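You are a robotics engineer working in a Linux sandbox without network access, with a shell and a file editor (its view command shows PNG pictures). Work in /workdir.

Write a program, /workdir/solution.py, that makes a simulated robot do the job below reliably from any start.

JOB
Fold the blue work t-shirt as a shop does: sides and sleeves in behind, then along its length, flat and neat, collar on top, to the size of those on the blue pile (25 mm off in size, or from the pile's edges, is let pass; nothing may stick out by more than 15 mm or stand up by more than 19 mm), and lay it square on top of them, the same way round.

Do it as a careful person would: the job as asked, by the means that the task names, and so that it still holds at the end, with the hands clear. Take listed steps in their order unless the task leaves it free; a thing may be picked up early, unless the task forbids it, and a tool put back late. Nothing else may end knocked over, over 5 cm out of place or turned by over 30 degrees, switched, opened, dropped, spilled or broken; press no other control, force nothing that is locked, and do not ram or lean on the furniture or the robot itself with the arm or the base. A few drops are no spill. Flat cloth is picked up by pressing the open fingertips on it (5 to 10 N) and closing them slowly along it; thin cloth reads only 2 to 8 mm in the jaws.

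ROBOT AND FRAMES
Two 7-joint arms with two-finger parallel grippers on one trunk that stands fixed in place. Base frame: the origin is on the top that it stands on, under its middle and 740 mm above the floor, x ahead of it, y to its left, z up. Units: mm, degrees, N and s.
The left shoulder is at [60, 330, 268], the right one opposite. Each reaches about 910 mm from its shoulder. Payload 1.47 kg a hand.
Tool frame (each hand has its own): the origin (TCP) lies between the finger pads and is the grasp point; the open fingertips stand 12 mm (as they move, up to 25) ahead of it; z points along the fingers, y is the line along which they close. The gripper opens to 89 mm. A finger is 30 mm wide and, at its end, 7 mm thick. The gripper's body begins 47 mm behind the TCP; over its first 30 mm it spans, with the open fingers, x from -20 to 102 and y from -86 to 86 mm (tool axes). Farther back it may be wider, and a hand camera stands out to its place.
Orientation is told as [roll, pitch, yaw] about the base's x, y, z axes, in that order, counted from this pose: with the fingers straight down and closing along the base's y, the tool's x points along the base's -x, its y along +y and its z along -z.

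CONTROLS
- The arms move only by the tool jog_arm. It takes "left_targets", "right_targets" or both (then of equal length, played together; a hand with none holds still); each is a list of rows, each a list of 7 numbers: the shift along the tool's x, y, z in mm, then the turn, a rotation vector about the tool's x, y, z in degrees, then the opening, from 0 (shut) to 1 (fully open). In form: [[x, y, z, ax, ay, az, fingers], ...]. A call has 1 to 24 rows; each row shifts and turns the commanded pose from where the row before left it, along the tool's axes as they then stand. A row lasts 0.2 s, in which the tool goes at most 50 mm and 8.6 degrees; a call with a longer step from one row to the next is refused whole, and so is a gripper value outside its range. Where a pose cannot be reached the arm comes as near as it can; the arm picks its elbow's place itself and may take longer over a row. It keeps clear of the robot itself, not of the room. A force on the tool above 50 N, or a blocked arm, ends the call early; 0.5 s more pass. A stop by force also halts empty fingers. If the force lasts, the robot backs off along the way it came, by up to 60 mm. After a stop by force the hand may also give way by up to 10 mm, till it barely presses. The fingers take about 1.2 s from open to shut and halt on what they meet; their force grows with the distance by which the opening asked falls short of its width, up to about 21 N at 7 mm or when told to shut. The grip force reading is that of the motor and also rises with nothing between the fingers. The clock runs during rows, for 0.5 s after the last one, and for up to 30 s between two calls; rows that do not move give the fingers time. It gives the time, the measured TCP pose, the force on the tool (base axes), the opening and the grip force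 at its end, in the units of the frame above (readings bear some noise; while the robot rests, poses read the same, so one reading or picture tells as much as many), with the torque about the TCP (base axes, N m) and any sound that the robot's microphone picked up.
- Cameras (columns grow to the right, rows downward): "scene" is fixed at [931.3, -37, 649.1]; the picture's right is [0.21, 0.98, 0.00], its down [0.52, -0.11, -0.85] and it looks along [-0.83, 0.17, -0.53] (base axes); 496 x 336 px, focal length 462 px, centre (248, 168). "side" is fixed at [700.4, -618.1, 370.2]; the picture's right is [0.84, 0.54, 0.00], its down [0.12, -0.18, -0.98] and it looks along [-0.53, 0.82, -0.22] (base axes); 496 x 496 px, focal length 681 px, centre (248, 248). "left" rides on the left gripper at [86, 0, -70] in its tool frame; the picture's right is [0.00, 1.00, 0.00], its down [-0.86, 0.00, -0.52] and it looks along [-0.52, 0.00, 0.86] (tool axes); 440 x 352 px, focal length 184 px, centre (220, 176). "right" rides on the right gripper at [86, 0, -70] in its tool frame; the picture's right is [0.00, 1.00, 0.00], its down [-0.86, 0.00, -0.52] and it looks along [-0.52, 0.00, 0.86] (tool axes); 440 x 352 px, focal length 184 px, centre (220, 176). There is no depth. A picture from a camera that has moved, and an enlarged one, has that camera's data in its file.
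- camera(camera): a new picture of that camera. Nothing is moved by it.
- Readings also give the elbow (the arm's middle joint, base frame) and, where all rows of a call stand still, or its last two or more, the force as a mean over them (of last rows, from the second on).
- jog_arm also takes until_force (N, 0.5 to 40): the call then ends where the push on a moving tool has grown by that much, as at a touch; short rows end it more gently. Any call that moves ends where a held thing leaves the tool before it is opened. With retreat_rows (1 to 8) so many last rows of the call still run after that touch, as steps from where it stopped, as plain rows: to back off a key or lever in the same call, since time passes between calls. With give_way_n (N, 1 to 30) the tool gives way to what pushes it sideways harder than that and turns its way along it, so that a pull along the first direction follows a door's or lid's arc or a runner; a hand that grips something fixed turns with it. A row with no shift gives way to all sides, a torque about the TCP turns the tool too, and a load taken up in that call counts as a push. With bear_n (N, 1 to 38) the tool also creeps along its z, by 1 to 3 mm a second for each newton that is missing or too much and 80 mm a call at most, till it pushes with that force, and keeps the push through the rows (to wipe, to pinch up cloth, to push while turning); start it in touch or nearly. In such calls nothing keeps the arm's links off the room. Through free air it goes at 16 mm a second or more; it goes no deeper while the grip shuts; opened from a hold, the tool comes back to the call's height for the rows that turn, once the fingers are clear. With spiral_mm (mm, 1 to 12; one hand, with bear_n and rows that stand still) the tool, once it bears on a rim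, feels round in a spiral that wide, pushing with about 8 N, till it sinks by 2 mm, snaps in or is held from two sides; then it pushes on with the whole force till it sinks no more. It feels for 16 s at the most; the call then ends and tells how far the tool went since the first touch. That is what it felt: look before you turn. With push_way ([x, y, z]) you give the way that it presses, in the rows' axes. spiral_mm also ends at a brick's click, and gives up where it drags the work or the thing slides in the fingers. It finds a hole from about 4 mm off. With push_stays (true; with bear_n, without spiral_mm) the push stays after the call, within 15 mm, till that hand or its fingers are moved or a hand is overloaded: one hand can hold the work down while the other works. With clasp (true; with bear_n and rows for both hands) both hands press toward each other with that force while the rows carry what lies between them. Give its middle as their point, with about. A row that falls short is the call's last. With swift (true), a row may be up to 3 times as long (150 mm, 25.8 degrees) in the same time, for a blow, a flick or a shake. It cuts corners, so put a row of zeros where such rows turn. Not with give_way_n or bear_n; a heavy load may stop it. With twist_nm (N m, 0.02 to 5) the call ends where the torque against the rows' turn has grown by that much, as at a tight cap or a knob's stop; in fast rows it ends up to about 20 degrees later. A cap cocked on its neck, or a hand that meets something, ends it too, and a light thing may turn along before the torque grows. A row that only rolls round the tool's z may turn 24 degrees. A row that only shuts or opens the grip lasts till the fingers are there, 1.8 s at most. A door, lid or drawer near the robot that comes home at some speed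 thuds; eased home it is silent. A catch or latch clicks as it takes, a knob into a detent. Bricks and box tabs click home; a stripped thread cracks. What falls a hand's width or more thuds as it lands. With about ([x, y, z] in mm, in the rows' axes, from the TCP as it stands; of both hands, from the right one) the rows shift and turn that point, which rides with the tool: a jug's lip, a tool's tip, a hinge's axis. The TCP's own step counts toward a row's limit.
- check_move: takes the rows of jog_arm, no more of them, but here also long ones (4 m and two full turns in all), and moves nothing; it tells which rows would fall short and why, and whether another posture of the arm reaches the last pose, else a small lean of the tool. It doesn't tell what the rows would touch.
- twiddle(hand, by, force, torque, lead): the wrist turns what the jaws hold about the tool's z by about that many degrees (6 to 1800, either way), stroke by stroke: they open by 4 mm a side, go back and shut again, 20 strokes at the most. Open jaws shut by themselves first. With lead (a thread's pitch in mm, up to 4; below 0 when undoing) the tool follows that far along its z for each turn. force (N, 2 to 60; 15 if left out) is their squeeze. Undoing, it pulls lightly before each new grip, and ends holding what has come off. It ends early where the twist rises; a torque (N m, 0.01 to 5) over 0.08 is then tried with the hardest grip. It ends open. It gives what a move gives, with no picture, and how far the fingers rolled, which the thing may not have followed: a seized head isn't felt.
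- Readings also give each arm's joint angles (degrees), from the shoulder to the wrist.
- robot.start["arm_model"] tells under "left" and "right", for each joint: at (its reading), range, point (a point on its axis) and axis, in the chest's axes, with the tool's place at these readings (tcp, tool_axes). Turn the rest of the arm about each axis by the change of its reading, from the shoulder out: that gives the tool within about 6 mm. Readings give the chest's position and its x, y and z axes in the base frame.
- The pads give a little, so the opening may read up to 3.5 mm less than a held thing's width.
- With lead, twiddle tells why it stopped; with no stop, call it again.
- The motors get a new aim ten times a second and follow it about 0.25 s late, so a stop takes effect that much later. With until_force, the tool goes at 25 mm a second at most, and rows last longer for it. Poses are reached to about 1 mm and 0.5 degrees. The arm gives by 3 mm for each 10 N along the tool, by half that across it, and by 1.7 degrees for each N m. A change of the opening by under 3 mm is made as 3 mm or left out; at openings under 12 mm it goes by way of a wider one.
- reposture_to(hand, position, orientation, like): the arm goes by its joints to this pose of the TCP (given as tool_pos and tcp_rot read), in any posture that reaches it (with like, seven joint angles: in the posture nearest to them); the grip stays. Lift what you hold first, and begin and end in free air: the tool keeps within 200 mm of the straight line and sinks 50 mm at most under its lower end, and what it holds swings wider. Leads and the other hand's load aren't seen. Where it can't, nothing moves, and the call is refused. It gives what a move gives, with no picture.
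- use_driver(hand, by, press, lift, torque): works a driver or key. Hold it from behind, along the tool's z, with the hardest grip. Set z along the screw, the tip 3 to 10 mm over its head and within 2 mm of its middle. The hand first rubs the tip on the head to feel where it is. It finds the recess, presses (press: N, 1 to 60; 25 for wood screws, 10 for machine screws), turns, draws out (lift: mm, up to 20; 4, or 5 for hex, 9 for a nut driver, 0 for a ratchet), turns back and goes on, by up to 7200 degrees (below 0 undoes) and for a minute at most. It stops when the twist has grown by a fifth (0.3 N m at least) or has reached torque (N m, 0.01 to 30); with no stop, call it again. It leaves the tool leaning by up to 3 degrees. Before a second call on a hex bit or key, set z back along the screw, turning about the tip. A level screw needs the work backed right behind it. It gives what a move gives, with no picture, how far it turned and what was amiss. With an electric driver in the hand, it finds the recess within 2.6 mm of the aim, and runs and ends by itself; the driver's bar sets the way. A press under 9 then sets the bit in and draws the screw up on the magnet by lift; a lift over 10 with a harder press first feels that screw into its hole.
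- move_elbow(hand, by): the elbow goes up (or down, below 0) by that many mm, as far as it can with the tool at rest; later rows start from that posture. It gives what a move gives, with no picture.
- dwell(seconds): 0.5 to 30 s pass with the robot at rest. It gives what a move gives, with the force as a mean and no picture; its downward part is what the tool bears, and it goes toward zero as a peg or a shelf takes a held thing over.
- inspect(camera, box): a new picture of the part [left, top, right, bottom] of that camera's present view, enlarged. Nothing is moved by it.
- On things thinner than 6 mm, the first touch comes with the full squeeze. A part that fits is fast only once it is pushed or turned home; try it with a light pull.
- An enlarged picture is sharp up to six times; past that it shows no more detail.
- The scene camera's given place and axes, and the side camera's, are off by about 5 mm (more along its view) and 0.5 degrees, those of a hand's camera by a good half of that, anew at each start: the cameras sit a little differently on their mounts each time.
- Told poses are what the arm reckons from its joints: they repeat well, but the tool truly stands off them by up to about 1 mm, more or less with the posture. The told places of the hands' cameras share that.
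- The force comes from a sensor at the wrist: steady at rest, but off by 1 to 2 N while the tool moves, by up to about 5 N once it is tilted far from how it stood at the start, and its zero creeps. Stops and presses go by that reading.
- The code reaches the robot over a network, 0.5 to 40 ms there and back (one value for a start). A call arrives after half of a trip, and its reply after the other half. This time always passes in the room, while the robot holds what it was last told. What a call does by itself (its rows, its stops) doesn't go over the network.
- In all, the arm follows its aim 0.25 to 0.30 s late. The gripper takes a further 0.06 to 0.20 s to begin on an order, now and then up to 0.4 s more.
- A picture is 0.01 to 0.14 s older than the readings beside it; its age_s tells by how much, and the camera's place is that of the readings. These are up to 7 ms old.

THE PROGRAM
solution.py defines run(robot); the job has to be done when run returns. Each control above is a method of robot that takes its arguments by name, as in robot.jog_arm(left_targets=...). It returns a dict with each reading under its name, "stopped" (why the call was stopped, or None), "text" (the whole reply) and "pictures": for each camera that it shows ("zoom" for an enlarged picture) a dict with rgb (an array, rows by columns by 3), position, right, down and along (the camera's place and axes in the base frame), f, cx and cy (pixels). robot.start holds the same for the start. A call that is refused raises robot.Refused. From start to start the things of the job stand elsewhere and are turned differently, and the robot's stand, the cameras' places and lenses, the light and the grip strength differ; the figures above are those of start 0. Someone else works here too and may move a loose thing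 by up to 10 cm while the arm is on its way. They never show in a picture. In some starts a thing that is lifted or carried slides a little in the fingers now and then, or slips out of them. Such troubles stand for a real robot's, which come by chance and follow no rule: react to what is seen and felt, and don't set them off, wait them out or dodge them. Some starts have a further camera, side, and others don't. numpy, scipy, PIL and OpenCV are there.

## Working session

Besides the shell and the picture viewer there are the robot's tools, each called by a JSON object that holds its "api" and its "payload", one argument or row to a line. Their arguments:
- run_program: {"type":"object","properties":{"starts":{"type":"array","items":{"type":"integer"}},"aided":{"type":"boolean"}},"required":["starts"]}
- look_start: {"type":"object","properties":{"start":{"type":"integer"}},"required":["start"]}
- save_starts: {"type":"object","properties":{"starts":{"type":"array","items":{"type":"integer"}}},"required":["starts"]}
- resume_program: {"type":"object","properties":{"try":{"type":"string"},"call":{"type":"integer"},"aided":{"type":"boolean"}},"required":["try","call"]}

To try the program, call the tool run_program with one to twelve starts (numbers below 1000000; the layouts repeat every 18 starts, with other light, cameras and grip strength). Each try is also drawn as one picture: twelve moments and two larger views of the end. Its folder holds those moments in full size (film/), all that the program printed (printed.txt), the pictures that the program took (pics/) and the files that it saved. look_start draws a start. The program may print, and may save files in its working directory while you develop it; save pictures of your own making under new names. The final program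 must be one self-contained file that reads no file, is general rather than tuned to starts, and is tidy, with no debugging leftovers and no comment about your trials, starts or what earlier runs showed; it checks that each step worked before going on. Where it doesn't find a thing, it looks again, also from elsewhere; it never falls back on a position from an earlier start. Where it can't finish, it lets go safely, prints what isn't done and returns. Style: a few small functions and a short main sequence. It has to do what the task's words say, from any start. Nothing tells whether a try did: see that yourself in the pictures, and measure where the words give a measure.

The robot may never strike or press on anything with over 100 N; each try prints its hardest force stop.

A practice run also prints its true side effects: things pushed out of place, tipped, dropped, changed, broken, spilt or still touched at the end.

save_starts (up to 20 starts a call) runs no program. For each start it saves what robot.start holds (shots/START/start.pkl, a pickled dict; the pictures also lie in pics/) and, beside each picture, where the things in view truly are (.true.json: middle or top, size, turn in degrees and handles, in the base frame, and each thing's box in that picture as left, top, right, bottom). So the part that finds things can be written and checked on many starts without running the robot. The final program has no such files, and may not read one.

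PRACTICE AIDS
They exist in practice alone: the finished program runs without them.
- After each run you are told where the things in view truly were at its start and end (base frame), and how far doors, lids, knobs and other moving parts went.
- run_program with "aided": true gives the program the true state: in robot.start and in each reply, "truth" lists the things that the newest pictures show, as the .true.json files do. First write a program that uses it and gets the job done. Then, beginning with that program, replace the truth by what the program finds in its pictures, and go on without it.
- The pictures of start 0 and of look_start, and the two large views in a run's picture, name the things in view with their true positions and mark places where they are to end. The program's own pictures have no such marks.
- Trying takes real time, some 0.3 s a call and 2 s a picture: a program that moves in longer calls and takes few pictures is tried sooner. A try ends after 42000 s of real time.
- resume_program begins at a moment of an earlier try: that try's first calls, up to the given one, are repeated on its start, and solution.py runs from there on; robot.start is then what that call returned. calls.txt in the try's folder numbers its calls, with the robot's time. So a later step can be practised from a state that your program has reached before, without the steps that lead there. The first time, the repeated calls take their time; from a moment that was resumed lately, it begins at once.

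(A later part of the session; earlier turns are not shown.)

```bash
cd /workdir/dev; cat src/wrap.py; cat src/var.py; cat mk.sh; cat st.py; cat fin.py; cat lg.sh; cat lib.py
```

```text
# ---------------------------------------------------------------- development logging
import time as _time, pickle as _pickle
def UV(p): return (BENCH.T@np.array([*p[:3]] if len(p)>2 else [*p,0],float))
def _work(rep):
    w=[x for x in rep.get('truth') or [] if 'work' in x['name']]
    return w[0] if w else None
_A=Arms
class Arms(_A):
    tag=''
    def __init__(s,robot):
        super().__init__(robot); s.t0=_time.time(); s.n=0; s.real=type(robot).__name__!='Fake'
        s.opening={h:(0. if s.state[h+'_gripper_width']<11 else min(1,s.state[h+'_gripper_width']/88.9)) for h in HANDS}
        globals()['_arms']=s
    def log(s,*a):
        if s.real:
            with open('log.txt','a') as f: print(*a,file=f)
        elif s.robot.verbose: print('   #',*a) if not str(a[0])[:1].isdigit() and 'pic' not in str(a[0]) else None
    def call(s,control,**kw):
        try: r=super().call(control,**kw)
        except s.robot.Refused as e:
            s.log('REFUSED',control,str(e)[:300]); raise
        s.n+=1
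        if control in('camera','inspect'):
            w=_work(r); f=[x for x in r.get('truth') or [] if 'folded' in x['name']]
            s.log('   pic',s.n,kw['camera'],*( [[UV(c).round().astype(int).tolist() for c in w['own_corners']+[w['neck']]],'top',w['top_z']] if w else []),*[f"pile{UV(x['centre']).round().astype(int).tolist()}/{x['yaw']-45:.0f}" for x in f])
        else:
            l=s.state
            s.log(f"{s.n} {s.tag} t{l['time']} r{_time.time()-s.t0:.0f}",*[f"|{h[0]} {s.tips(h).round().astype(int).tolist()} F{UV(l[h+'_wrist_force']).round(1).tolist()} w{l[h+'_gripper_width']} q{np.round(l[h+'_joint angles']).astype(int).tolist()}" for h in HANDS], r.get('stopped') or '', r.get('text','')[r.get('text','').find('short')-80:][:200].replace('\n',' ') if 'short' in r.get('text','') else '')
        return r
def _tagged(name):
    f=globals()[name]
    def g(arms,*a,**k):
        arms.tag=name
        if not arms.real: arms.robot.tag=name; arms.robot.before(name,*a)
        try: r=f(arms,*a,**k)
        except Trouble as t: arms.log('TROUBLE',name,t); raise
        if not arms.real: arms.robot.after(name,*a)
        if name=='find_pile':
            arms.log('PILE',r.origin.round(1),round(r.way-90,1),round(r.width),round(r.length),'short',np.round(shortfall(r,0)),'back',np.linalg.norm(setback(r)).round())
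            if not a or a[0] is None: _vary(arms,r)
        if name=='find_shirt' and r.origin is not None:
            try: L=np.array([-440,-350,-250,-170,-80,0,80]); arms.log('SHIRT',r.origin.round(),round(r.way,1),'wall',r.side(1,L).round(),'front',r.side(-1,L).round(),'ends',r.end(1,[-125,-80,0,80,125]).round(),r.end(-1,[-80,0,80]).round())
            except Trouble as t: arms.log('SHIRT',r.origin,r.way,t)
        return r
    globals()[name]=g
for _n in 'find_pile find_shirt spread fold_wall_side fold_front_side nudge_pile lay_on_pile let_go'.split(): _tagged(_n)
_carry=carry
def carry(arms,stations,step=48):
    _carry(arms,stations,step)
    if arms.real and arms.tag in SNAP:
        for c in ('scene','side'):
            if c in arms.robot.start['pictures']: arms.call('camera',camera=c)
_drape=drape
def drape(pile,span,tilt):
    if span!=150: _arms.log('DRAPE span',round(span),'tilt',tilt,'short',np.round(shortfall(pile,tilt)))
    return _drape(pile,span,tilt)
_check=check_result
def check_result(arms,pile):
    arms.tag='check'
    if not arms.real: arms.robot.tag='check'
    r=_check(arms,pile)
    if arms.real:
        _pickle.dump((pile.origin,pile.way-90,pile.width,pile.length),open('pile.pkl','wb'))
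        arms.call('inspect',camera='left',box=[100,10,340,202])
        axes=facing(-30,31*unit(-30))
        for i,d in enumerate(((-70,30),(70,30),(70,-90),(-70,-90))):
            pose=(np.array([*(pile.origin+d),330])-axes@CAMERA,axes,1)
            arms.reposture('left',pose) if i==0 else arms.move(left=[pose])
            arms.call('inspect',camera='left',box=[50,20,390,292])
        for place,yaw in ((pile.at(330,-20),pile.way+180),(pile.at(-330,0),pile.way)):
            axes=facing(yaw,(31+55)*unit(yaw)) if yaw!=pile.way else facing(yaw-180,-(31+20)*unit(yaw-180)+62*unit(yaw-180))
            if yaw==pile.way: continue
            try: arms.reposture('left',(np.array([*place,215])-axes@CAMERA,axes)); arms.call('inspect',camera='left',box=[70,40,370,280])
            except Exception as e: arms.log('view',e)
    return r
_LAY={0:(699,-64,0),1:(771,-83,9),2:(785,-115,2),3:(797,-101,2),4:(713,-97,3),5:(784,-33,-9),6:(794,-86,18),7:(785,-112,-6),8:(783,-107,-1),9:(801,-135,5),10:(776,-104,-9),11:(769,-88,-6),12:(784,-108,-12),13:(794,-46,-2),14:(776,-94,2),15:(776,-54,1),16:(690,-65,16),17:(769,-37,0)}
def _vary(arms,pile):
    d={k:np.linalg.norm([*(pile.origin-p[:2]),3*(pile.way-90-p[2])]) for k,p in _LAY.items()}; k=min(d,key=d.get)
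    if d[k]>12: k=12
    V.update(VAR.get(k,{})); pile.budget=V['nudge']; arms.log('LAYOUT',k,V)
SNAP=[]; VAR={}
V.update(narrower=0,near=62,far=58)
VAR.update({1:dict(),2:dict(roll=30),3:dict(near=70,far=66),4:dict(narrower=10,near=58,far=52,roll=30,rise=50),7:dict(narrower=10,near=58,far=52,nudge=0),
 8:dict(narrower=10,near=66,far=60,roll=30,last=8),9:dict(near=55,far=50,hang=-5,last=8),11:dict(hang=15,roll=30,rise=50),14:dict(nudge=0,step=20,last=8),15:dict(narrower=-10,near=70,far=66,roll=30),
 0:dict(narrower=10,near=58,far=52),16:dict(roll=45)})
#!/bin/bash
cd /workdir/dev; cat "$@" > ../solution.py; python3 -m py_compile ../solution.py && wc -l ../solution.py; rm -rf ../__pycache__
"""st.py run k starts... : k-th survey (0 heap, 1 after A, ...) of each start"""
from v import *
def surveys(run,s):
    P=pics(f'/workdir/runs/{run:03d}_start{s}'); out=[]
    for a,b in zip(P,P[1:]):
        if 'left' in a['name'] and 'right' in b['name'] and a['position'][2]>400 and b['position'][2]>400: out.append((a,b))
    return out
def topv(pair,u=(-200,760),v=(-400,220),res=1.5,z=6):
    U,V=np.meshgrid(np.arange(u[0],u[1],res),np.arange(v[1],v[0],-res)); P=np.stack([(U-V)*S2,(U+V)*S2,np.full(U.shape,z)],-1)
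    ims=[]
    for p in pair:
        uv=np.nan_to_num(project(p,P),nan=-99).astype(np.float32)-.5
        ims.append(cv2.remap(p['rgb'][:208],uv[...,0],uv[...,1],cv2.INTER_CUBIC))
    im=np.where(U[...,None]>310,ims[0],ims[1])
    return grid_uv(np.ascontiguousarray(im),u,v,res,200)
if __name__=='__main__':
    run,k=int(sys.argv[1]),int(sys.argv[2]); S=list(map(int,sys.argv[3:])) or sorted(int(r.split('start')[-1]) for r in glob.glob(f'/workdir/runs/{run:03d}_*'))
    ims=[]
    for s in S:
        sv=surveys(run,s); ims.append(topv(sv[k]) if k<len(sv) else np.zeros((10,10,3),np.uint8))
    sheet(ims,3,640,names=list(map(str,S)),asp=620/960,gain=1.25)
"""fin.py run starts... : final views"""
from v import *
import re
def truthpile(r):
    L=[l for l in open(r+'/log.txt') if 'pile[' in l]; m=re.search(r'pile\[(-?\d+), (-?\d+), 29\]/(-?\d+)',L[-1]); return tuple(map(int,m.groups()))
run=int(sys.argv[1]); S=list(map(int,sys.argv[2:])) or sorted(int(r.split('start')[-1][:-9]) for r in glob.glob(f'/workdir/runs/{run:03d}_*/pile.pkl'))
ims=[];names=[]
for s in S:
    r=f'/workdir/runs/{run:03d}_start{s}'; P=pics(r); Z=[p for p in P if 'zoom' in p['name']]
    top=[l for l in open(r+'/log.txt') if ' top ' in l][-1].split(' top ')[1].split()[0]
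    ims+= [pileview(Z[0],truthpile(r),55,res=1.1)]+[z['rgb'] for z in Z[5:6]]+[np.zeros((9,9,3),np.uint8)]*(1-len(Z[5:6])); names+=[f"{s} top {top}",""]
sheet(ims,6 if len(S)>3 else 3,320 if len(S)>3 else 500,names=names,asp=1.05,gain=1.2)
# lg.sh run : short summary
for d in $(ls -d /workdir/runs/$1_* | sort -V); do echo "== ${d##*start}"; grep -e SHIRT -e DRAPE -e TROUBLE -e REFUSED $d/log.txt | sed -E 's/\.( |\])/\1/g; s/ +/ /g' | uniq | cut -c1-200 | grep -v "^SHIRT.*front \[ -[0-9][0-9] -[0-9][0-9] .* -1[0-9][0-9]\] ends.*XXX"; grep "short by" $d/log.txt | sed -E 's/\|l.*q\[[^]]*\]//' | cut -c1-150; grep -E "^[0-9]+ lay_on" $d/log.txt | sed -n '5,30p' | sed -E 's/.*\] w([0-9.]+) q.*\] w([0-9.]+) q.*/\1\/\2/' | tr '\n' ' '; echo; done
import numpy as np, cv2, pickle
from scipy.spatial.transform import Rotation as Rot
from PIL import Image
DOWN=np.diag([-1.,1.,-1.])
HANDS=('left','right')
def ori(roll=0,pitch=0,yaw=0):
    return Rot.from_euler('xyz',[roll,pitch,yaw],degrees=True).as_matrix()@DOWN
def rpy(R):
    return Rot.from_matrix(R@DOWN).as_euler('xyz',degrees=True)
class Arms:
    def __init__(s,robot):
        s.r=robot; s.last=robot.start; s.grip={h:min(1,robot.start[h+'_gripper_width']/88.9) for h in HANDS}
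        s.n=0
    def pose(s,h):
        return np.array(s.last[h+'_tool_pos'],float), ori(*s.last[h+'_tcp_rot'])
    def take(s,rep):
        s.n+=1
        if 'left_tool_pos' in rep: s.last=rep
        if rep.get('stopped'): print('STOP',rep['stopped'])
        return rep
    def path(s,left=None,right=None,step=45,turn=8,**kw):
        """left/right: lists of (p,R,grip) of equal length"""
        ways={h:w for h,w in (('left',left),('right',right)) if w}
        cur={h:(*s.pose(h),s.grip[h]) for h in ways}
        rows={h:[] for h in ways}
        for i in range(len(next(iter(ways.values())))):
            n=1; seg={}
            for h,w in ways.items():
                p0,R0,g0=cur[h]; p,R,g=w[i]
                p=p0 if p is None else np.array(p,float); R=R0 if R is None else R; g=g0 if g is None else g
                rv=Rot.from_matrix(R0.T@R).as_rotvec(degrees=True)
                n=max(n,int(np.ceil(np.linalg.norm(p-p0)/step)),int(np.ceil(np.linalg.norm(rv)/turn)))
                seg[h]=(p0,R0,g0,p,R,g,rv)
            for h,(p0,R0,g0,p,R,g,rv) in seg.items():
                for k in range(n):
                    Rk=R0@Rot.from_rotvec(rv*k/n,degrees=True).as_matrix()
                    rows[h].append([*(Rk.T@(p-p0)/n),*(rv/n),g0+(g-g0)*(k+1)/n])
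                cur[h]=(p,R,g)
        N=len(next(iter(rows.values())))
        for a in range(0,N,24):
            rep=s.take(s.r.jog_arm(**{h+'_targets':[[float(x) for x in r] for r in rows[h][a:a+24]] for h in rows},**kw))
            for h in rows: s.grip[h]=rows[h][a:a+24][-1][6]
            if rep.get('stopped'): break
        return rep
    def go(s,left=None,right=None,**kw):
        return s.path([left] if left else None,[right] if right else None,**kw)
    def pic(s,cam):
        rep=s.take(s.r.camera(camera=cam)); return rep['pictures'][cam]
    def show(s,tag=''):
        l=s.last
        print(tag,'n',s.n,'t',l['time'],*[f"\n   {h}: {l[h+'_tool_pos']} {l[h+'_tcp_rot']} F{l[h+'_wrist_force']} w{l[h+'_gripper_width']} g{l[h+'_grasp_force']} q{l[h+'_joint angles']}" for h in HANDS])
def project(pic,P):
    d=np.asarray(P,float)-pic['position']
    z=d@pic['along']
    z=np.where(z<1,np.nan,z)
    return np.stack([pic['cx']+pic['f']*(d@pic['right'])/z,pic['cy']+pic['f']*(d@pic['down'])/z],-1)
def backproject(pic,uv,z=0):
    uv=np.asarray(uv,float)
    d=pic['along']+((uv[...,:1]-pic['cx'])*pic['right']+(uv[...,1:]-pic['cy'])*pic['down'])/pic['f']
    return pic['position']+d*((z-pic['position'][2])/d[...,2:])
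def ortho(pic,z=0,x=(-500,1000),y=(-600,1100),res=2):
    """rows: x decreasing (ahead is up), cols: y decreasing (left is left)"""
    X,Y=np.meshgrid(np.arange(x[1],x[0],-res),np.arange(y[1],y[0],-res),indexing='ij')
    uv=np.nan_to_num(project(pic,np.stack([X,Y,np.full(X.shape,z)],-1)),nan=-99).astype(np.float32)-0.5
    return cv2.remap(pic['rgb'],uv[...,0],uv[...,1],cv2.INTER_CUBIC)
def grid(im,x=(-500,1000),y=(-600,1100),res=2,step=100):
    im=im.copy()
    for v in range(int(np.ceil(x[0]/step))*step,x[1],step):
        r=int((x[1]-v)/res); im[r:r+1,::4]=(255,255,0); cv2.putText(im,str(v),(2,r-2),0,0.4,(255,255,0),1)
    for v in range(int(np.ceil(y[0]/step))*step,y[1],step):
        c=int((y[1]-v)/res); im[::4,c:c+1]=(255,255,0); cv2.putText(im,str(v),(c+2,12),0,0.4,(255,255,0),1)
    return im
class Kin:
    def __init__(s,start,h):
        m=start['arm_model'][h]; c=np.array(start['chest position'])
        s.q0=np.array(m['at']); s.lim=np.array(m['range']); s.pt=np.array(m['point'])+c; s.ax=np.array(m['axis']); s.ax/=np.linalg.norm(s.ax,axis=1)[:,None]
        s.tcp=np.array(m['tcp'])+c; s.R=np.array(m['tool_axes']).T
    def fk(s,q):
        R=np.eye(3); t=np.zeros(3); P=[];A=[]
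        for i in range(7):
            P.append(R@s.pt[i]+t); A.append(R@s.ax[i])
            Ri=cv2.Rodrigues(s.ax[i]*np.radians(q[i]-s.q0[i]))[0]
            t=R@(s.pt[i]-Ri@s.pt[i])+t; R=R@Ri
        return R@s.tcp+t,R@s.R,np.array(P),np.array(A)
    def ik(s,p,R,q,it=60,margin=4):
        q=np.array(q,float)
        for k in range(it):
            pc,Rc,P,A=s.fk(q)
            e=np.r_[(p-pc)/250,cv2.Rodrigues(R@Rc.T)[0].ravel()]
            if np.linalg.norm(e)<2e-3: return q,True
            J=np.vstack([np.cross(A,pc-P).T/250,A.T])
            free=np.ones(7)
            for _ in range(2):
                Jw=J*free
                d=np.degrees(Jw.T@np.linalg.solve(Jw@Jw.T+2e-3*np.eye(6),e))
                free=free*~(((q+d<s.lim[:,0]+margin)&(d<0))|((q+d>s.lim[:,1]-margin)&(d>0)))
            d*=min(1,20/max(1e-9,np.abs(d).max()))
            q=np.clip(q+d,s.lim[:,0]+margin,s.lim[:,1]-margin)
        return q,False
SH={'left':np.array([60.,330,268]),'right':np.array([60.,-330,268])}
def azim(h,p): d=np.array(p)-SH[h]; return np.degrees(np.arctan2(d[1],d[0]))
def aim(az,tilt=0,spin=0):
    return ori(0,tilt,az+180)@Rot.from_euler('z',spin,degrees=True).as_matrix()
def repost(a,h,p,R,like=None):
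    k=Kin(a.r.start,h)
    if like is None:
        az=azim(h,p); like=[az*(-1 if h=='left' else 1),0,0,90,0,90,0]
    q,ok=k.ik(np.array(p,float),R,like,200)
    rep=a.take(a.r.reposture_to(hand=h,position=[float(x) for x in p],orientation=[float(x) for x in rpy(R)],like=[float(x) for x in q]))
    return rep
def zoom(a,cam,box):
    return a.take(a.r.inspect(camera=cam,box=[int(b) for b in box]))['pictures']['zoom']
def truth(a):
    for t in a.last.get('truth',[]) or []:
        if 'work' in t['name']: return t
def rows(a,h,rs,**kw):
    rep=a.take(a.r.jog_arm(**{h+'_targets':[[float(x) for x in r] for r in rs]},**kw)); a.grip[h]=rs[-1][6]; return rep
def pinch(a,h,xy,R,op=0.5,z=45,f=7,verbose=False):
    a.go(**{h:([xy[0],xy[1],110],R,op)})
    a.go(**{h:([xy[0],xy[1],z],R,op)})
    rows(a,h,[[0,0,0,0,0,0,op]]*6,bear_n=f)
    if verbose: a.show('pressed'); print(a.last['text'][-600:])
    rows(a,h,[[0,0,0,0,0,0,g] for g in np.linspace(op,0,11)[1:]]+[[0,0,0,0,0,0,0]]*2,bear_n=f)
    if verbose: a.show('closed'); print(a.last['text'][-600:])
def lookat(pos,target,up=(0,0,1)):
    """tool pose whose camera is at pos and looks at target, with picture-up = up"""
    al=np.array(target,float)-pos; al/=np.linalg.norm(al)
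    r=np.cross(al,up); r/=np.linalg.norm(r); d=np.cross(al,r)
    C=np.array([[0,1,0],[-0.857,0,-0.516],[-0.516,0,0.857]]).T
    R=np.array([r,d,al]).T@C.T
    R=Rot.from_matrix(R).as_matrix()
    return np.array(pos)-R@[86,0,-70],R
S2=2**-0.5
def W(u,v,z=0): return np.array([(u-v)*S2,(u+v)*S2,z])
def UV(p): p=np.asarray(p,float); return np.stack([(p[...,0]+p[...,1])*S2,(p[...,1]-p[...,0])*S2],-1)
def hold(az,lean_az=0,lean=0):
    """fingers down, tool x toward azimuth az; then fingers leaned toward lean_az"""
    t=np.radians(lean_az)
    return Rot.from_rotvec(np.array([np.sin(t),-np.cos(t),0])*lean,degrees=True).as_matrix()@ori(0,0,az+180)
def heapmap(t):
    ref=np.array([[306,-102],[327,81],[339,0],[133,-120],[102,93],[444,310]],float)
    cur=np.array([c[:2] for c in t['own_corners']]+[t['neck'][:2],t['corners'][0][:2]])
    A=ref-ref.mean(0); B=cur-cur.mean(0)
    th=np.arctan2((A[:,0]*B[:,1]-A[:,1]*B[:,0]).sum(),(A*B).sum())
    M=np.array([[np.cos(th),-np.sin(th)],[np.sin(th),np.cos(th)]])
    return (lambda p:M@(np.array(p,float)-ref.mean(0))+cur.mean(0)),np.degrees(th)
def pinch(a,h,xy,R,op=0.42,z=33,f=7,above=100):
    a.path(**{h:[([xy[0],xy[1],above],R,op),([xy[0],xy[1],z],R,op)]})
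    rows(a,h,[[0,0,0,0,0,0,op]]+[[0,0,0,0,0,0,g] for g in np.linspace(op,0,7)[1:]],bear_n=f)
    print('pinch',h,a.last['time'],a.last[h+'_tool_pos'],a.last[h+'_gripper_width'],a.last[h+'_wrist_force'])
def tr(a,tag=''):
    t=truth(a)
    if t: print(tag,'T uv',[[*np.round(UV(c)).astype(int).tolist(),int(c[2])] for c in t['own_corners']+[t['neck']]],'top',t['top_z'],'open',t['lies_open'])
def brief(a,tag=''):
    l=a.last
    print(tag,'t',l['time'],*[f"| {h[0]} {np.round(UV(l[h+'_tool_pos'])).astype(int).tolist()} z{l[h+'_tool_pos'][2]:.0f} F{l[h+'_wrist_force']} w{l[h+'_gripper_width']}" for h in HANDS],*[k for k in l if 'reach' in k])
def ortho_uv(pic,z=0,u=(-200,1000),v=(-450,450),res=2):
    U,V=np.meshgrid(np.arange(u[0],u[1],res),np.arange(v[1],v[0],-res))
    uv=np.nan_to_num(project(pic,np.stack([(U-V)*S2,(U+V)*S2,np.full(U.shape,z)],-1)),nan=-99).astype(np.float32)-0.5
    return cv2.remap(pic['rgb'],uv[...,0],uv[...,1],cv2.INTER_CUBIC)
def grid_uv(im,u=(-200,1000),v=(-450,450),res=2,step=100):
    im=im.copy()
    for t in range(int(np.ceil(v[0]/step))*step,v[1],step):
        r=int((v[1]-t)/res); im[r:r+1,::4]=(255,255,0); cv2.putText(im,str(t),(2,r-2),0,0.4,(255,255,0),1)
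    for t in range(int(np.ceil(u[0]/step))*step,u[1],step):
        c=int((t-u[0])/res); im[::4,c:c+1]=(255,255,0); cv2.putText(im,str(t),(c+2,12),0,0.4,(255,255,0),1)
    return im
def chk(a,h,way):
    p0,R0=a.pose(h); rs=[]
    for p,R,g in way:
        rs.append([float(x) for x in (*(R0.T@(p-p0)),*Rot.from_matrix(R0.T@R).as_rotvec(degrees=True),g)]); p0,R0=p,R
    return a.r.check_move(**{h+'_targets':rs})
def pinch(a,h,xy,R,op=0.40,z=31,f=7,above=100,n=3):
    a.path(**{h:[([xy[0],xy[1],above],R,op),([xy[0],xy[1],z],R,op)]}); t=a.last['time']
    rows(a,h,[[0,0,0,0,0,0,op]]+[[0,0,0,0,0,0,g] for g in np.linspace(op,0,n+1)[1:]],bear_n=f)
    print('pinch',h,round(a.last['time']-t,1),'s z',a.last[h+'_tool_pos'][2],'w',a.last[h+'_gripper_width'])
def work(rep): return [x for x in rep['truth'] if 'work' in x['name']][0]
```

```bash
cd /workdir/dev; cat v.py; python3 st.py 18 1; cp o.png o1.png; python3 st.py 18 2; cp o.png o2.png; python3 st.py 18 3; cp o.png o3.png; bash lg.sh 018
```

```text
import sys,glob,json,os; sys.path.insert(0,'/workdir/dev')
from lib import *
def runs(): return sorted(glob.glob('/workdir/runs/*'),key=lambda s:int(s.split('/')[-1].split('_')[0]))
def last(): return runs()[-1]
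def rd(n): return [r for r in runs() if int(r.split('/')[-1].split('_')[0])==int(n)][0]
def load(f):
    d={k:(np.array(v) if isinstance(v,list) else v) for k,v in json.load(open(f[:-4]+'.json')).items()}
    d['rgb']=np.array(Image.open(f).convert('RGB')); d['name']=os.path.basename(f)[:-4]; return d
def pics(run,first=1):
    return [load(f) for f in sorted(glob.glob(run+'/pics/*.png')) if int(os.path.basename(f)[:3])>=first]
def sheet(ims,n=3,w=520,out='/workdir/dev/o.png',gain=1.25,names=None,asp=0.8):
    h=int(w*asp); T=[]
    for i,im in enumerate(ims):
        s=min(w/im.shape[1],h/im.shape[0]); t=np.zeros((h,w,3),np.uint8)
        r=cv2.resize(im,(int(im.shape[1]*s),int(im.shape[0]*s)),interpolation=cv2.INTER_AREA if s<1 else cv2.INTER_CUBIC); t[:r.shape[0],:r.shape[1]]=np.clip(r*float(gain),0,255)
        cv2.putText(t,names[i] if names else str(i),(4,16),0,0.5,(255,255,0),1); T.append(t)
    while len(T)%n: T.append(np.zeros_like(T[0]))
    Image.fromarray(np.vstack([np.hstack(T[i:i+n]) for i in range(0,len(T),n)])).save(out)
if __name__=='__main__':
    n=int(sys.argv[1]) if len(sys.argv)>1 else 3; w=int(sys.argv[2]) if len(sys.argv)>2 else 440
    p=pics(rd(sys.argv[3]) if len(sys.argv)>3 else last())
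    sheet([q['rgb'] for q in p],n,w,names=[q['name'] for q in p])
def finger_mask(shape,opening=0.3):
    m=np.ones(shape[:2],np.uint8)
    m[312:]=0
    return m
def comp(ps,u=(-180,760),v=(-420,200),res=2,z=2):
    U,V=np.meshgrid(np.arange(u[0],u[1],res),np.arange(v[1],v[0],-res)); P=np.stack([(U-V)*S2,(U+V)*S2,np.full(U.shape,z)],-1)
    out=np.zeros(U.shape+(3,),np.uint8); best=np.full(U.shape,-1e9)
    for p in ps:
        uv=np.nan_to_num(project(p,P),nan=-99).astype(np.float32)-.5
        im=cv2.remap(p['rgb'],uv[...,0],uv[...,1],cv2.INTER_CUBIC); f=im.astype(float)
        ok=(uv[...,0]>0)&(uv[...,0]<p['rgb'].shape[1]-1)&(uv[...,1]>0)&(uv[...,1]<p['rgb'].shape[0]*.88)
        blue=(f[...,2]-f[...,0])/(f.sum(-1)+30)>.1
        sc=np.where(ok,-np.linalg.norm(P-p['position'],axis=-1)-600*((uv[...,1]>200)&(np.abs(uv[...,0]-220)<150)&~blue),-1e8)
        k=sc>best; out[k]=im[k]; best[k]=sc[k]
    return out
def stage(run,S,pick,n=3,w=600,u=(-180,760),v=(-420,200),z=2,gain=1.2):
    ims=[]
    for s in S:
        P=pics(f'/workdir/runs/{run:03d}_start{s}'); L=[p for p in P if 'left' in p['name']]; R=[p for p in P if 'right' in p['name']]
        res=(u[1]-u[0])/w
        try: ims.append(grid_uv(comp(pick(L,R,P),u,v,res,z),u,v,res,200))
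        except IndexError: ims.append(np.zeros((10,10,3),np.uint8))
    sheet(ims,n,w,names=[str(s) for s in S],asp=(v[1]-v[0])/(u[1]-u[0]),gain=gain)
PILES={0:(699,-64,0),1:(771,-83,9),2:(785,-115,2),3:(797,-101,2),4:(713,-97,3),5:(784,-33,-9),6:(794,-86,18),7:(785,-112,-6),8:(783,-107,-1),9:(801,-135,5),10:(776,-104,-9),11:(769,-88,-6),12:(784,-108,-12),13:(794,-46,-2),14:(776,-94,2),15:(776,-54,1),16:(690,-65,16),17:(769,-37,0)}
def pileview(p,s,z,res=.8,half=(220,250),box=True):
    u,v,rot=PILES[s%18] if np.isscalar(s) else s; a=np.radians(rot)
    X,Y=np.meshgrid(np.arange(-half[0],half[0],res),np.arange(half[1],-half[1],-res))
    U=u+X*np.cos(a)-Y*np.sin(a); V=v+X*np.sin(a)+Y*np.cos(a)
    uv=np.nan_to_num(project(p,np.stack([(U-V)*S2,(U+V)*S2,np.full(U.shape,z)],-1)),nan=-99).astype(np.float32)-.5
    im=cv2.remap(p['rgb'],uv[...,0],uv[...,1],cv2.INTER_CUBIC)
    if box:
        c=lambda x,y:(int((x+half[0])/res),int((half[1]-y)/res))
        cv2.rectangle(im,c(-143,186),c(143,-186),(255,255,0),1); cv2.rectangle(im,c(-168,211),c(168,-211),(255,80,80),1); cv2.rectangle(im,c(-118,161),c(118,-161),(255,80,80),1)
    return im
== 0
SHIRT [ 378 -233] 5.9 wall [230 226 230 230 285 314 279] front [ -77 -86 -92 -104 -114 -122 -130] ends [159 173 161 161 142] [-432 -482 -484]
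SHIRT [352 -81] 13.8 wall [129 128 130 131 138 143 149] front [-174 -196 -221 -240 -262 -282 -298] ends [164 183 163 176 150] [-493 -492 -495]
SHIRT [341 -90] 13.4 wall [113 116 123 114 127 133 137] front [-147 -139 -132 -122 -113 -108 -107] ends [-176 161 160 172 149] [-486 -498 -486]
DRAPE span 149 tilt 1 short [ -1 -78]
5.5/7.0 62.8/62.0 5.9/9.0 4.3/8.6 4.3/23.0 4.3/23.8 4.3/7.0 23.0/7.0 23.0/7.0 4.3/7.0 3.9/6.6 3.9/6.6 3.9/7.0 26.1/26.1 26.1/26.1 26.1/26.1 
== 1
SHIRT [ 420 -219] 9.8 wall [256 250 251 248 245 316 302] front [ -62 -77 -94 -89 -123 -137 -151] ends [155 167 164 167 151] [-346 -479 -480]
SHIRT [393 -80] 14.2 wall [139 140 138 142 148 149 156] front [-172 -195 -220 -234 -263 -283 -278] ends [158 183 160 169 153] [-502 -497 -497]
SHIRT [391 -80] 19.4 wall [150 154 151 157 152 138 141] front [-107 -105 -106 -107 -112 -118 -124] ends [152 169 173 178 160] [-516 -500 -493]
SHIRT [391 -80] 19.1 wall [148 153 151 155 152 138 141] front [-109 -107 -107 -108 -113 -119 -124] ends [153 169 172 178 160] [-515 -498 -492]
DRAPE span 152 tilt 2 short [-3 -1]
7.1/6.5 7.1/5.9 7.1/22.9 7.1/22.9 7.1/5.9 22.9/5.9 22.9/5.9 7.1/5.9 6.8/4.7 6.8/4.7 6.8/4.7 26.7/26.7 26.7/26.7 26.7/26.7 
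== 2
SHIRT [ 409 -212] 9.9 wall [243 229 241 239 240 317 263] front [ -68 -83 -101 -114 -130 -144 -158] ends [161 176 166 165 145] [-384 -478 -480]
SHIRT [387 -77] 17.2 wall [152 138 144 146 144 145 147] front [-155 -182 -214 -219 -266 -290 -268] ends [156 177 163 170 157] [-496 -490 -488]
SHIRT [391 -81] 21.7 wall [177 165 169 164 154 142 136] front [-100 -102 -109 -111 -116 -122 -132] ends [157 165 175 182 138] [-511 -494 -482]
SHIRT [390 -81] 21.6 wall [176 164 168 164 153 141 135] front [-100 -103 -110 -111 -116 -122 -133] ends [158 165 175 182 139] [-511 -494 -482]
DRAPE span 153 tilt 4 short [ -4 -14]
83 lay_on_pile t174.4 r2623    reach, approached as far as the arm can: row 10 (row 10: the arm is stretched; short by 12.0 mm and 2.0 degrees) right_
85 lay_on_pile t176.5 r2645   of reach, approached as far as the arm can: row 1 (row 1: the arm is stretched; short by 27.0 mm and 0.0 degrees) right_
6.5/6.8 6.5/6.8 6.5/22.8 6.5/22.8 6.5/6.8 23.6/6.8 23.6/6.8 6.5/6.8 5.1/6.5 4.8/6.5 4.8/6.1 26.8/27.2 26.8/27.2 26.8/27.2 
== 3
SHIRT [ 403.51729893 -247.27924469] 6.183986806676884 the cloth does not have the outline that it should
SHIRT [397 -81] 16.3 wall [166 153 159 161 158 153 155] front [-156 -183 -212 -236 -262 -285 -289] ends [161 190 167 181 158] [-495 -491 -496]
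SHIRT [399 -81] 17.8 wall [158 162 160 163 157 144 144] front [-100 -104 -103 -105 -109 -114 -119] ends [150 180 173 187 168] [-504 -496 -493]
SHIRT [400 -81] 17.9 wall [159 163 161 163 157 144 143] front [ -99 -102 -102 -105 -110 -114 -119] ends [154 180 173 187 168] [-505 -496 -493]
DRAPE span 140 tilt 4 short [-1 -9]
7.2/8.1 7.2/8.1 7.2/22.8 7.2/23.1 7.2/7.5 23.1/7.5 23.1/7.5 7.5/7.5 6.8/7.2 6.8/6.8 6.8/7.2 26.8/26.0 26.8/26.0 26.8/26.0 
== 4
SHIRT [ 385 -226] 8.1 wall [249 240 248 247 244 324 232] front [ -66 -79 -94 -105 -118 -129 -141] ends [159 181 159 158 137] [-364 -480 -483]
SHIRT [350 -84] 10.5 wall [114 106 111 120 138 147 158] front [-194 -210 -229 -244 -254 -275 -290] ends [171 183 171 168 152] [-478 -482 -488]
SHIRT [353 -74] 16.6 wall [132 123 129 129 130 129 131] front [-135 -127 -120 -114 -110 -118 -122] ends [161 179 176 185 161] [-501 -486 -486]
DRAPE span 155 tilt 0 short [ -9 -67]
73 lay_on_pile t146.0 r2249    reach, approached as far as the arm can: row 12 (row 12: the arm is stretched; short by 6.0 mm and 1.0 degrees) right_t
75 lay_on_pile t149.0 r2305   of reach, approached as far as the arm can: row 1 (row 1: the arm is stretched; short by 27.0 mm and 0.0 degrees) right_
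6.7/7.6 6.4/6.7 6.4/22.7 6.4/22.7 6.4/5.3 23.2/5.3 23.5/5.3 6.7/5.3 6.4/4.8 6.4/4.8 6.4/5.3 26.3/26.9 26.3/27.2 26.3/27.2 
== 7
SHIRT [ 421 -218] 8.8 wall [252 242 245 239 237 302 273] front [ -70 -84 -100 -107 -126 -138 -151] ends [156 171 161 163 142] [-393 -474 -472]
SHIRT [382 -73] 10.7 wall [102 102 103 104 114 128 153] front [-204 -221 -240 -250 -272 -287 -299] ends [162 181 163 173 144] [-487 -490 -491]
SHIRT [386 -81] 15.9 wall [123 130 131 130 129 126 136] front [-132 -128 -132 -133 -130 -136 -144] ends [160 180 174 176 153] [-500 -491 -487]
DRAPE span 153 tilt 12 short [ -3 -18]
8.0/7.6 8.0/7.2 8.0/23.2 8.0/23.2 8.0/7.6 22.8/7.6 23.2/7.6 7.2/7.6 6.4/6.8 6.4/6.8 6.4/7.6 26.4/26.8 26.4/26.8 26.4/26.8 
== 8
SHIRT [ 407 -231] 5.7 wall [214 221 219 217 282 325 254] front [ -80 -89 -99 -107 -112 -118 -126] ends [158 184 162 172 144] [-465 -486 -488]
SHIRT [396 -64] 14.7 wall [122 117 121 120 126 136 138] front [-186 -209 -235 -251 -275 -294 -290] ends [160 184 165 177 152] [-498 -498 -502]
TROUBLE fold_front_side stopped in row 4 (left hand): the held thing left the tool; the commanded pose is now the measured one
SHIRT [396 -68] 15.9 wall [130 127 128 129 131 136 137] front [-104 -144 -178 -205 -269 -292 -243] ends [154 177 162 170 154] [-479 -502 -503]
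TROUBLE fold_front_side the side was not caught

== 9
SHIRT [ 412 -219] 8.0 wall [226 224 228 224 270 318 277] front [ -75 -88 -102 -113 -126 -137 -148] ends [159 184 164 173 151] [-423 -485 -486]
SHIRT [393 -70] 12.9 wall [119 112 111 115 119 134 144] front [-191 -211 -234 -234 -273 -292 -295] ends [162 185 168 184 157] [-493 -492 -500]
SHIRT [398 -79] 16.6 wall [128 130 130 131 128 135 139] front [-133 -137 -141 -141 -134 -140 -144] ends [159 186 171 188 164] [-502 -495 -495]
SHIRT [399 -80] 16.9 wall [129 133 132 132 129 135 138] front [-130 -134 -139 -139 -133 -141 -146] ends [161 186 171 188 164] [-503 -495 -498]
DRAPE span 156 tilt 2 short [-4 -4]
6.8/7.9 6.8/7.6 6.8/22.8 6.8/22.8 6.8/7.2 22.8/7.2 22.8/7.2 7.6/7.2 6.5/6.8 6.5/6.5 6.5/6.8 26.4/26.4 26.4/26.4 26.4/26.4 
== 11
SHIRT [ 413 -227] 9.4 wall [261 251 260 254 249 319 272] front [ -56 -71 -88 -101 -116 -129 -142] ends [159 170 164 164 147] [-312 -469 -468]
SHIRT [376 -82] 13.5 wall [131 125 134 132 140 146 152] front [-174 -196 -220 -237 -260 -280 -292] ends [164 190 166 171 153] [-486 -481 -479]
TROUBLE fold_front_side the side was not caught
SHIRT [379 -86] 14.5 wall [135 136 144 141 146 145 151] front [ -64 -104 -151 -186 -257 -278 -258] ends [164 183 169 173 158] [-413 -487 -483]
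SHIRT [411 -62] 26.8 wall [169 193 195 189 175 144 117] front [ 169 -75 -95 -108 -129 -145 -162] ends [131 146 186 169 63] [-345 -374 -432]
SHIRT [409.72582816 -61.2357372 ] 27.119479175472705 the cloth does not have the outline that it should
DRAPE span 165 tilt 2 short [ -2 -53]
100 lay_on_pile t215.2 r2716    reach, approached as far as the arm can: row 11 (row 11: the arm is stretched; short by 24.0 mm and 4.0 degrees) right
102 lay_on_pile t218.3 r2761   of reach, approached as far as the arm can: row 1 (row 1: the arm is stretched; short by 27.0 mm and 0.0 degrees) right
4.9/7.6 62.5/62.5 6.5/8.5 6.5/7.9 6.5/22.9 6.5/22.9 6.5/7.6 23.6/7.6 23.6/7.6 6.5/7.6 6.5/7.6 6.5/7.6 6.5/7.9 26.5/26.8 26.5/26.8 26.5/26.8 
== 14
TROUBLE find_shirt the cloth does not have the outline that it should

== 15
SHIRT [ 422 -217] 8.7 wall [243 239 240 240 238 307 276] front [ -71 -85 -100 -84 -126 -139 -151] ends [155 170 162 164 146] [-400 -478 -480]
SHIRT [392 -84] 15.9 wall [169 150 155 155 156 158 161] front [-156 -182 -210 -230 -258 -281 -280] ends [158 184 162 169 151] [-498 -491 -489]
SHIRT [393 -89] 18.2 wall [175 164 167 168 161 155 154] front [-108 -108 -105 -106 -108 -113 -118] ends [140 176 170 179 164] [-507 -498 -489]
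SHIRT [393 -89] 18.4 wall [177 165 168 168 162 155 155] front [-107 -107 -103 -105 -108 -113 -119] ends [143 176 170 179 164] [-506 -499 -490]
DRAPE span 146 tilt 4 short [ -5 -26]
85 lay_on_pile t171.4 r2516   of reach, approached as far as the arm can: row 1 (row 1: the arm is stretched; short by 28.0 mm and 1.0 degrees) right_
6.0/7.2 5.6/6.8 5.6/22.8 5.6/22.8 5.6/5.2 22.4/5.2 22.8/5.2 4.8/5.2 4.8/4.8 4.8/4.8 4.8/4.4 26.4/26.4 26.4/26.4 26.4/26.4 
== 16
SHIRT [ 375 -222] 7.3 wall [193 221 236 234 236 285 240] front [ -77 -88 -101 -111 -123 -133 -143] ends [159 175 162 163 138] [-434 -457 -454]
SHIRT [ 323 -101] 7.8 wall [ 88 87 84 103 133 158 175] front [-196 -208 -222 -233 -213 -256 -267] ends [174 182 170 161 145] [-460 -474 -479]
SHIRT [ 330 -105] 16.2 wall [135 147 141 144 151 151 147] front [-131 -132 -126 -122 -116 -123 -125] ends [154 180 178 189 171] [-476 -455 -453]
DRAPE span 153 tilt 0 short [-67 -35]
73 lay_on_pile t151.2 r2242    reach, approached as far as the arm can: row 12 (row 12: the arm is stretched; short by 17.0 mm and 4.0 degrees) right_
75 lay_on_pile t154.7 r2292   of reach, approached as far as the arm can: row 1 (row 1: the arm is stretched; short by 26.0 mm and 0.0 degrees) right_
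6.9/7.9 6.9/6.9 6.9/22.8 6.9/22.8 6.9/6.9 22.4/6.9 22.8/6.9 6.9/6.9 6.3/6.3 6.3/6.3 6.3/5.9 26.4/26.7 26.4/26.7 26.4/26.7 
```

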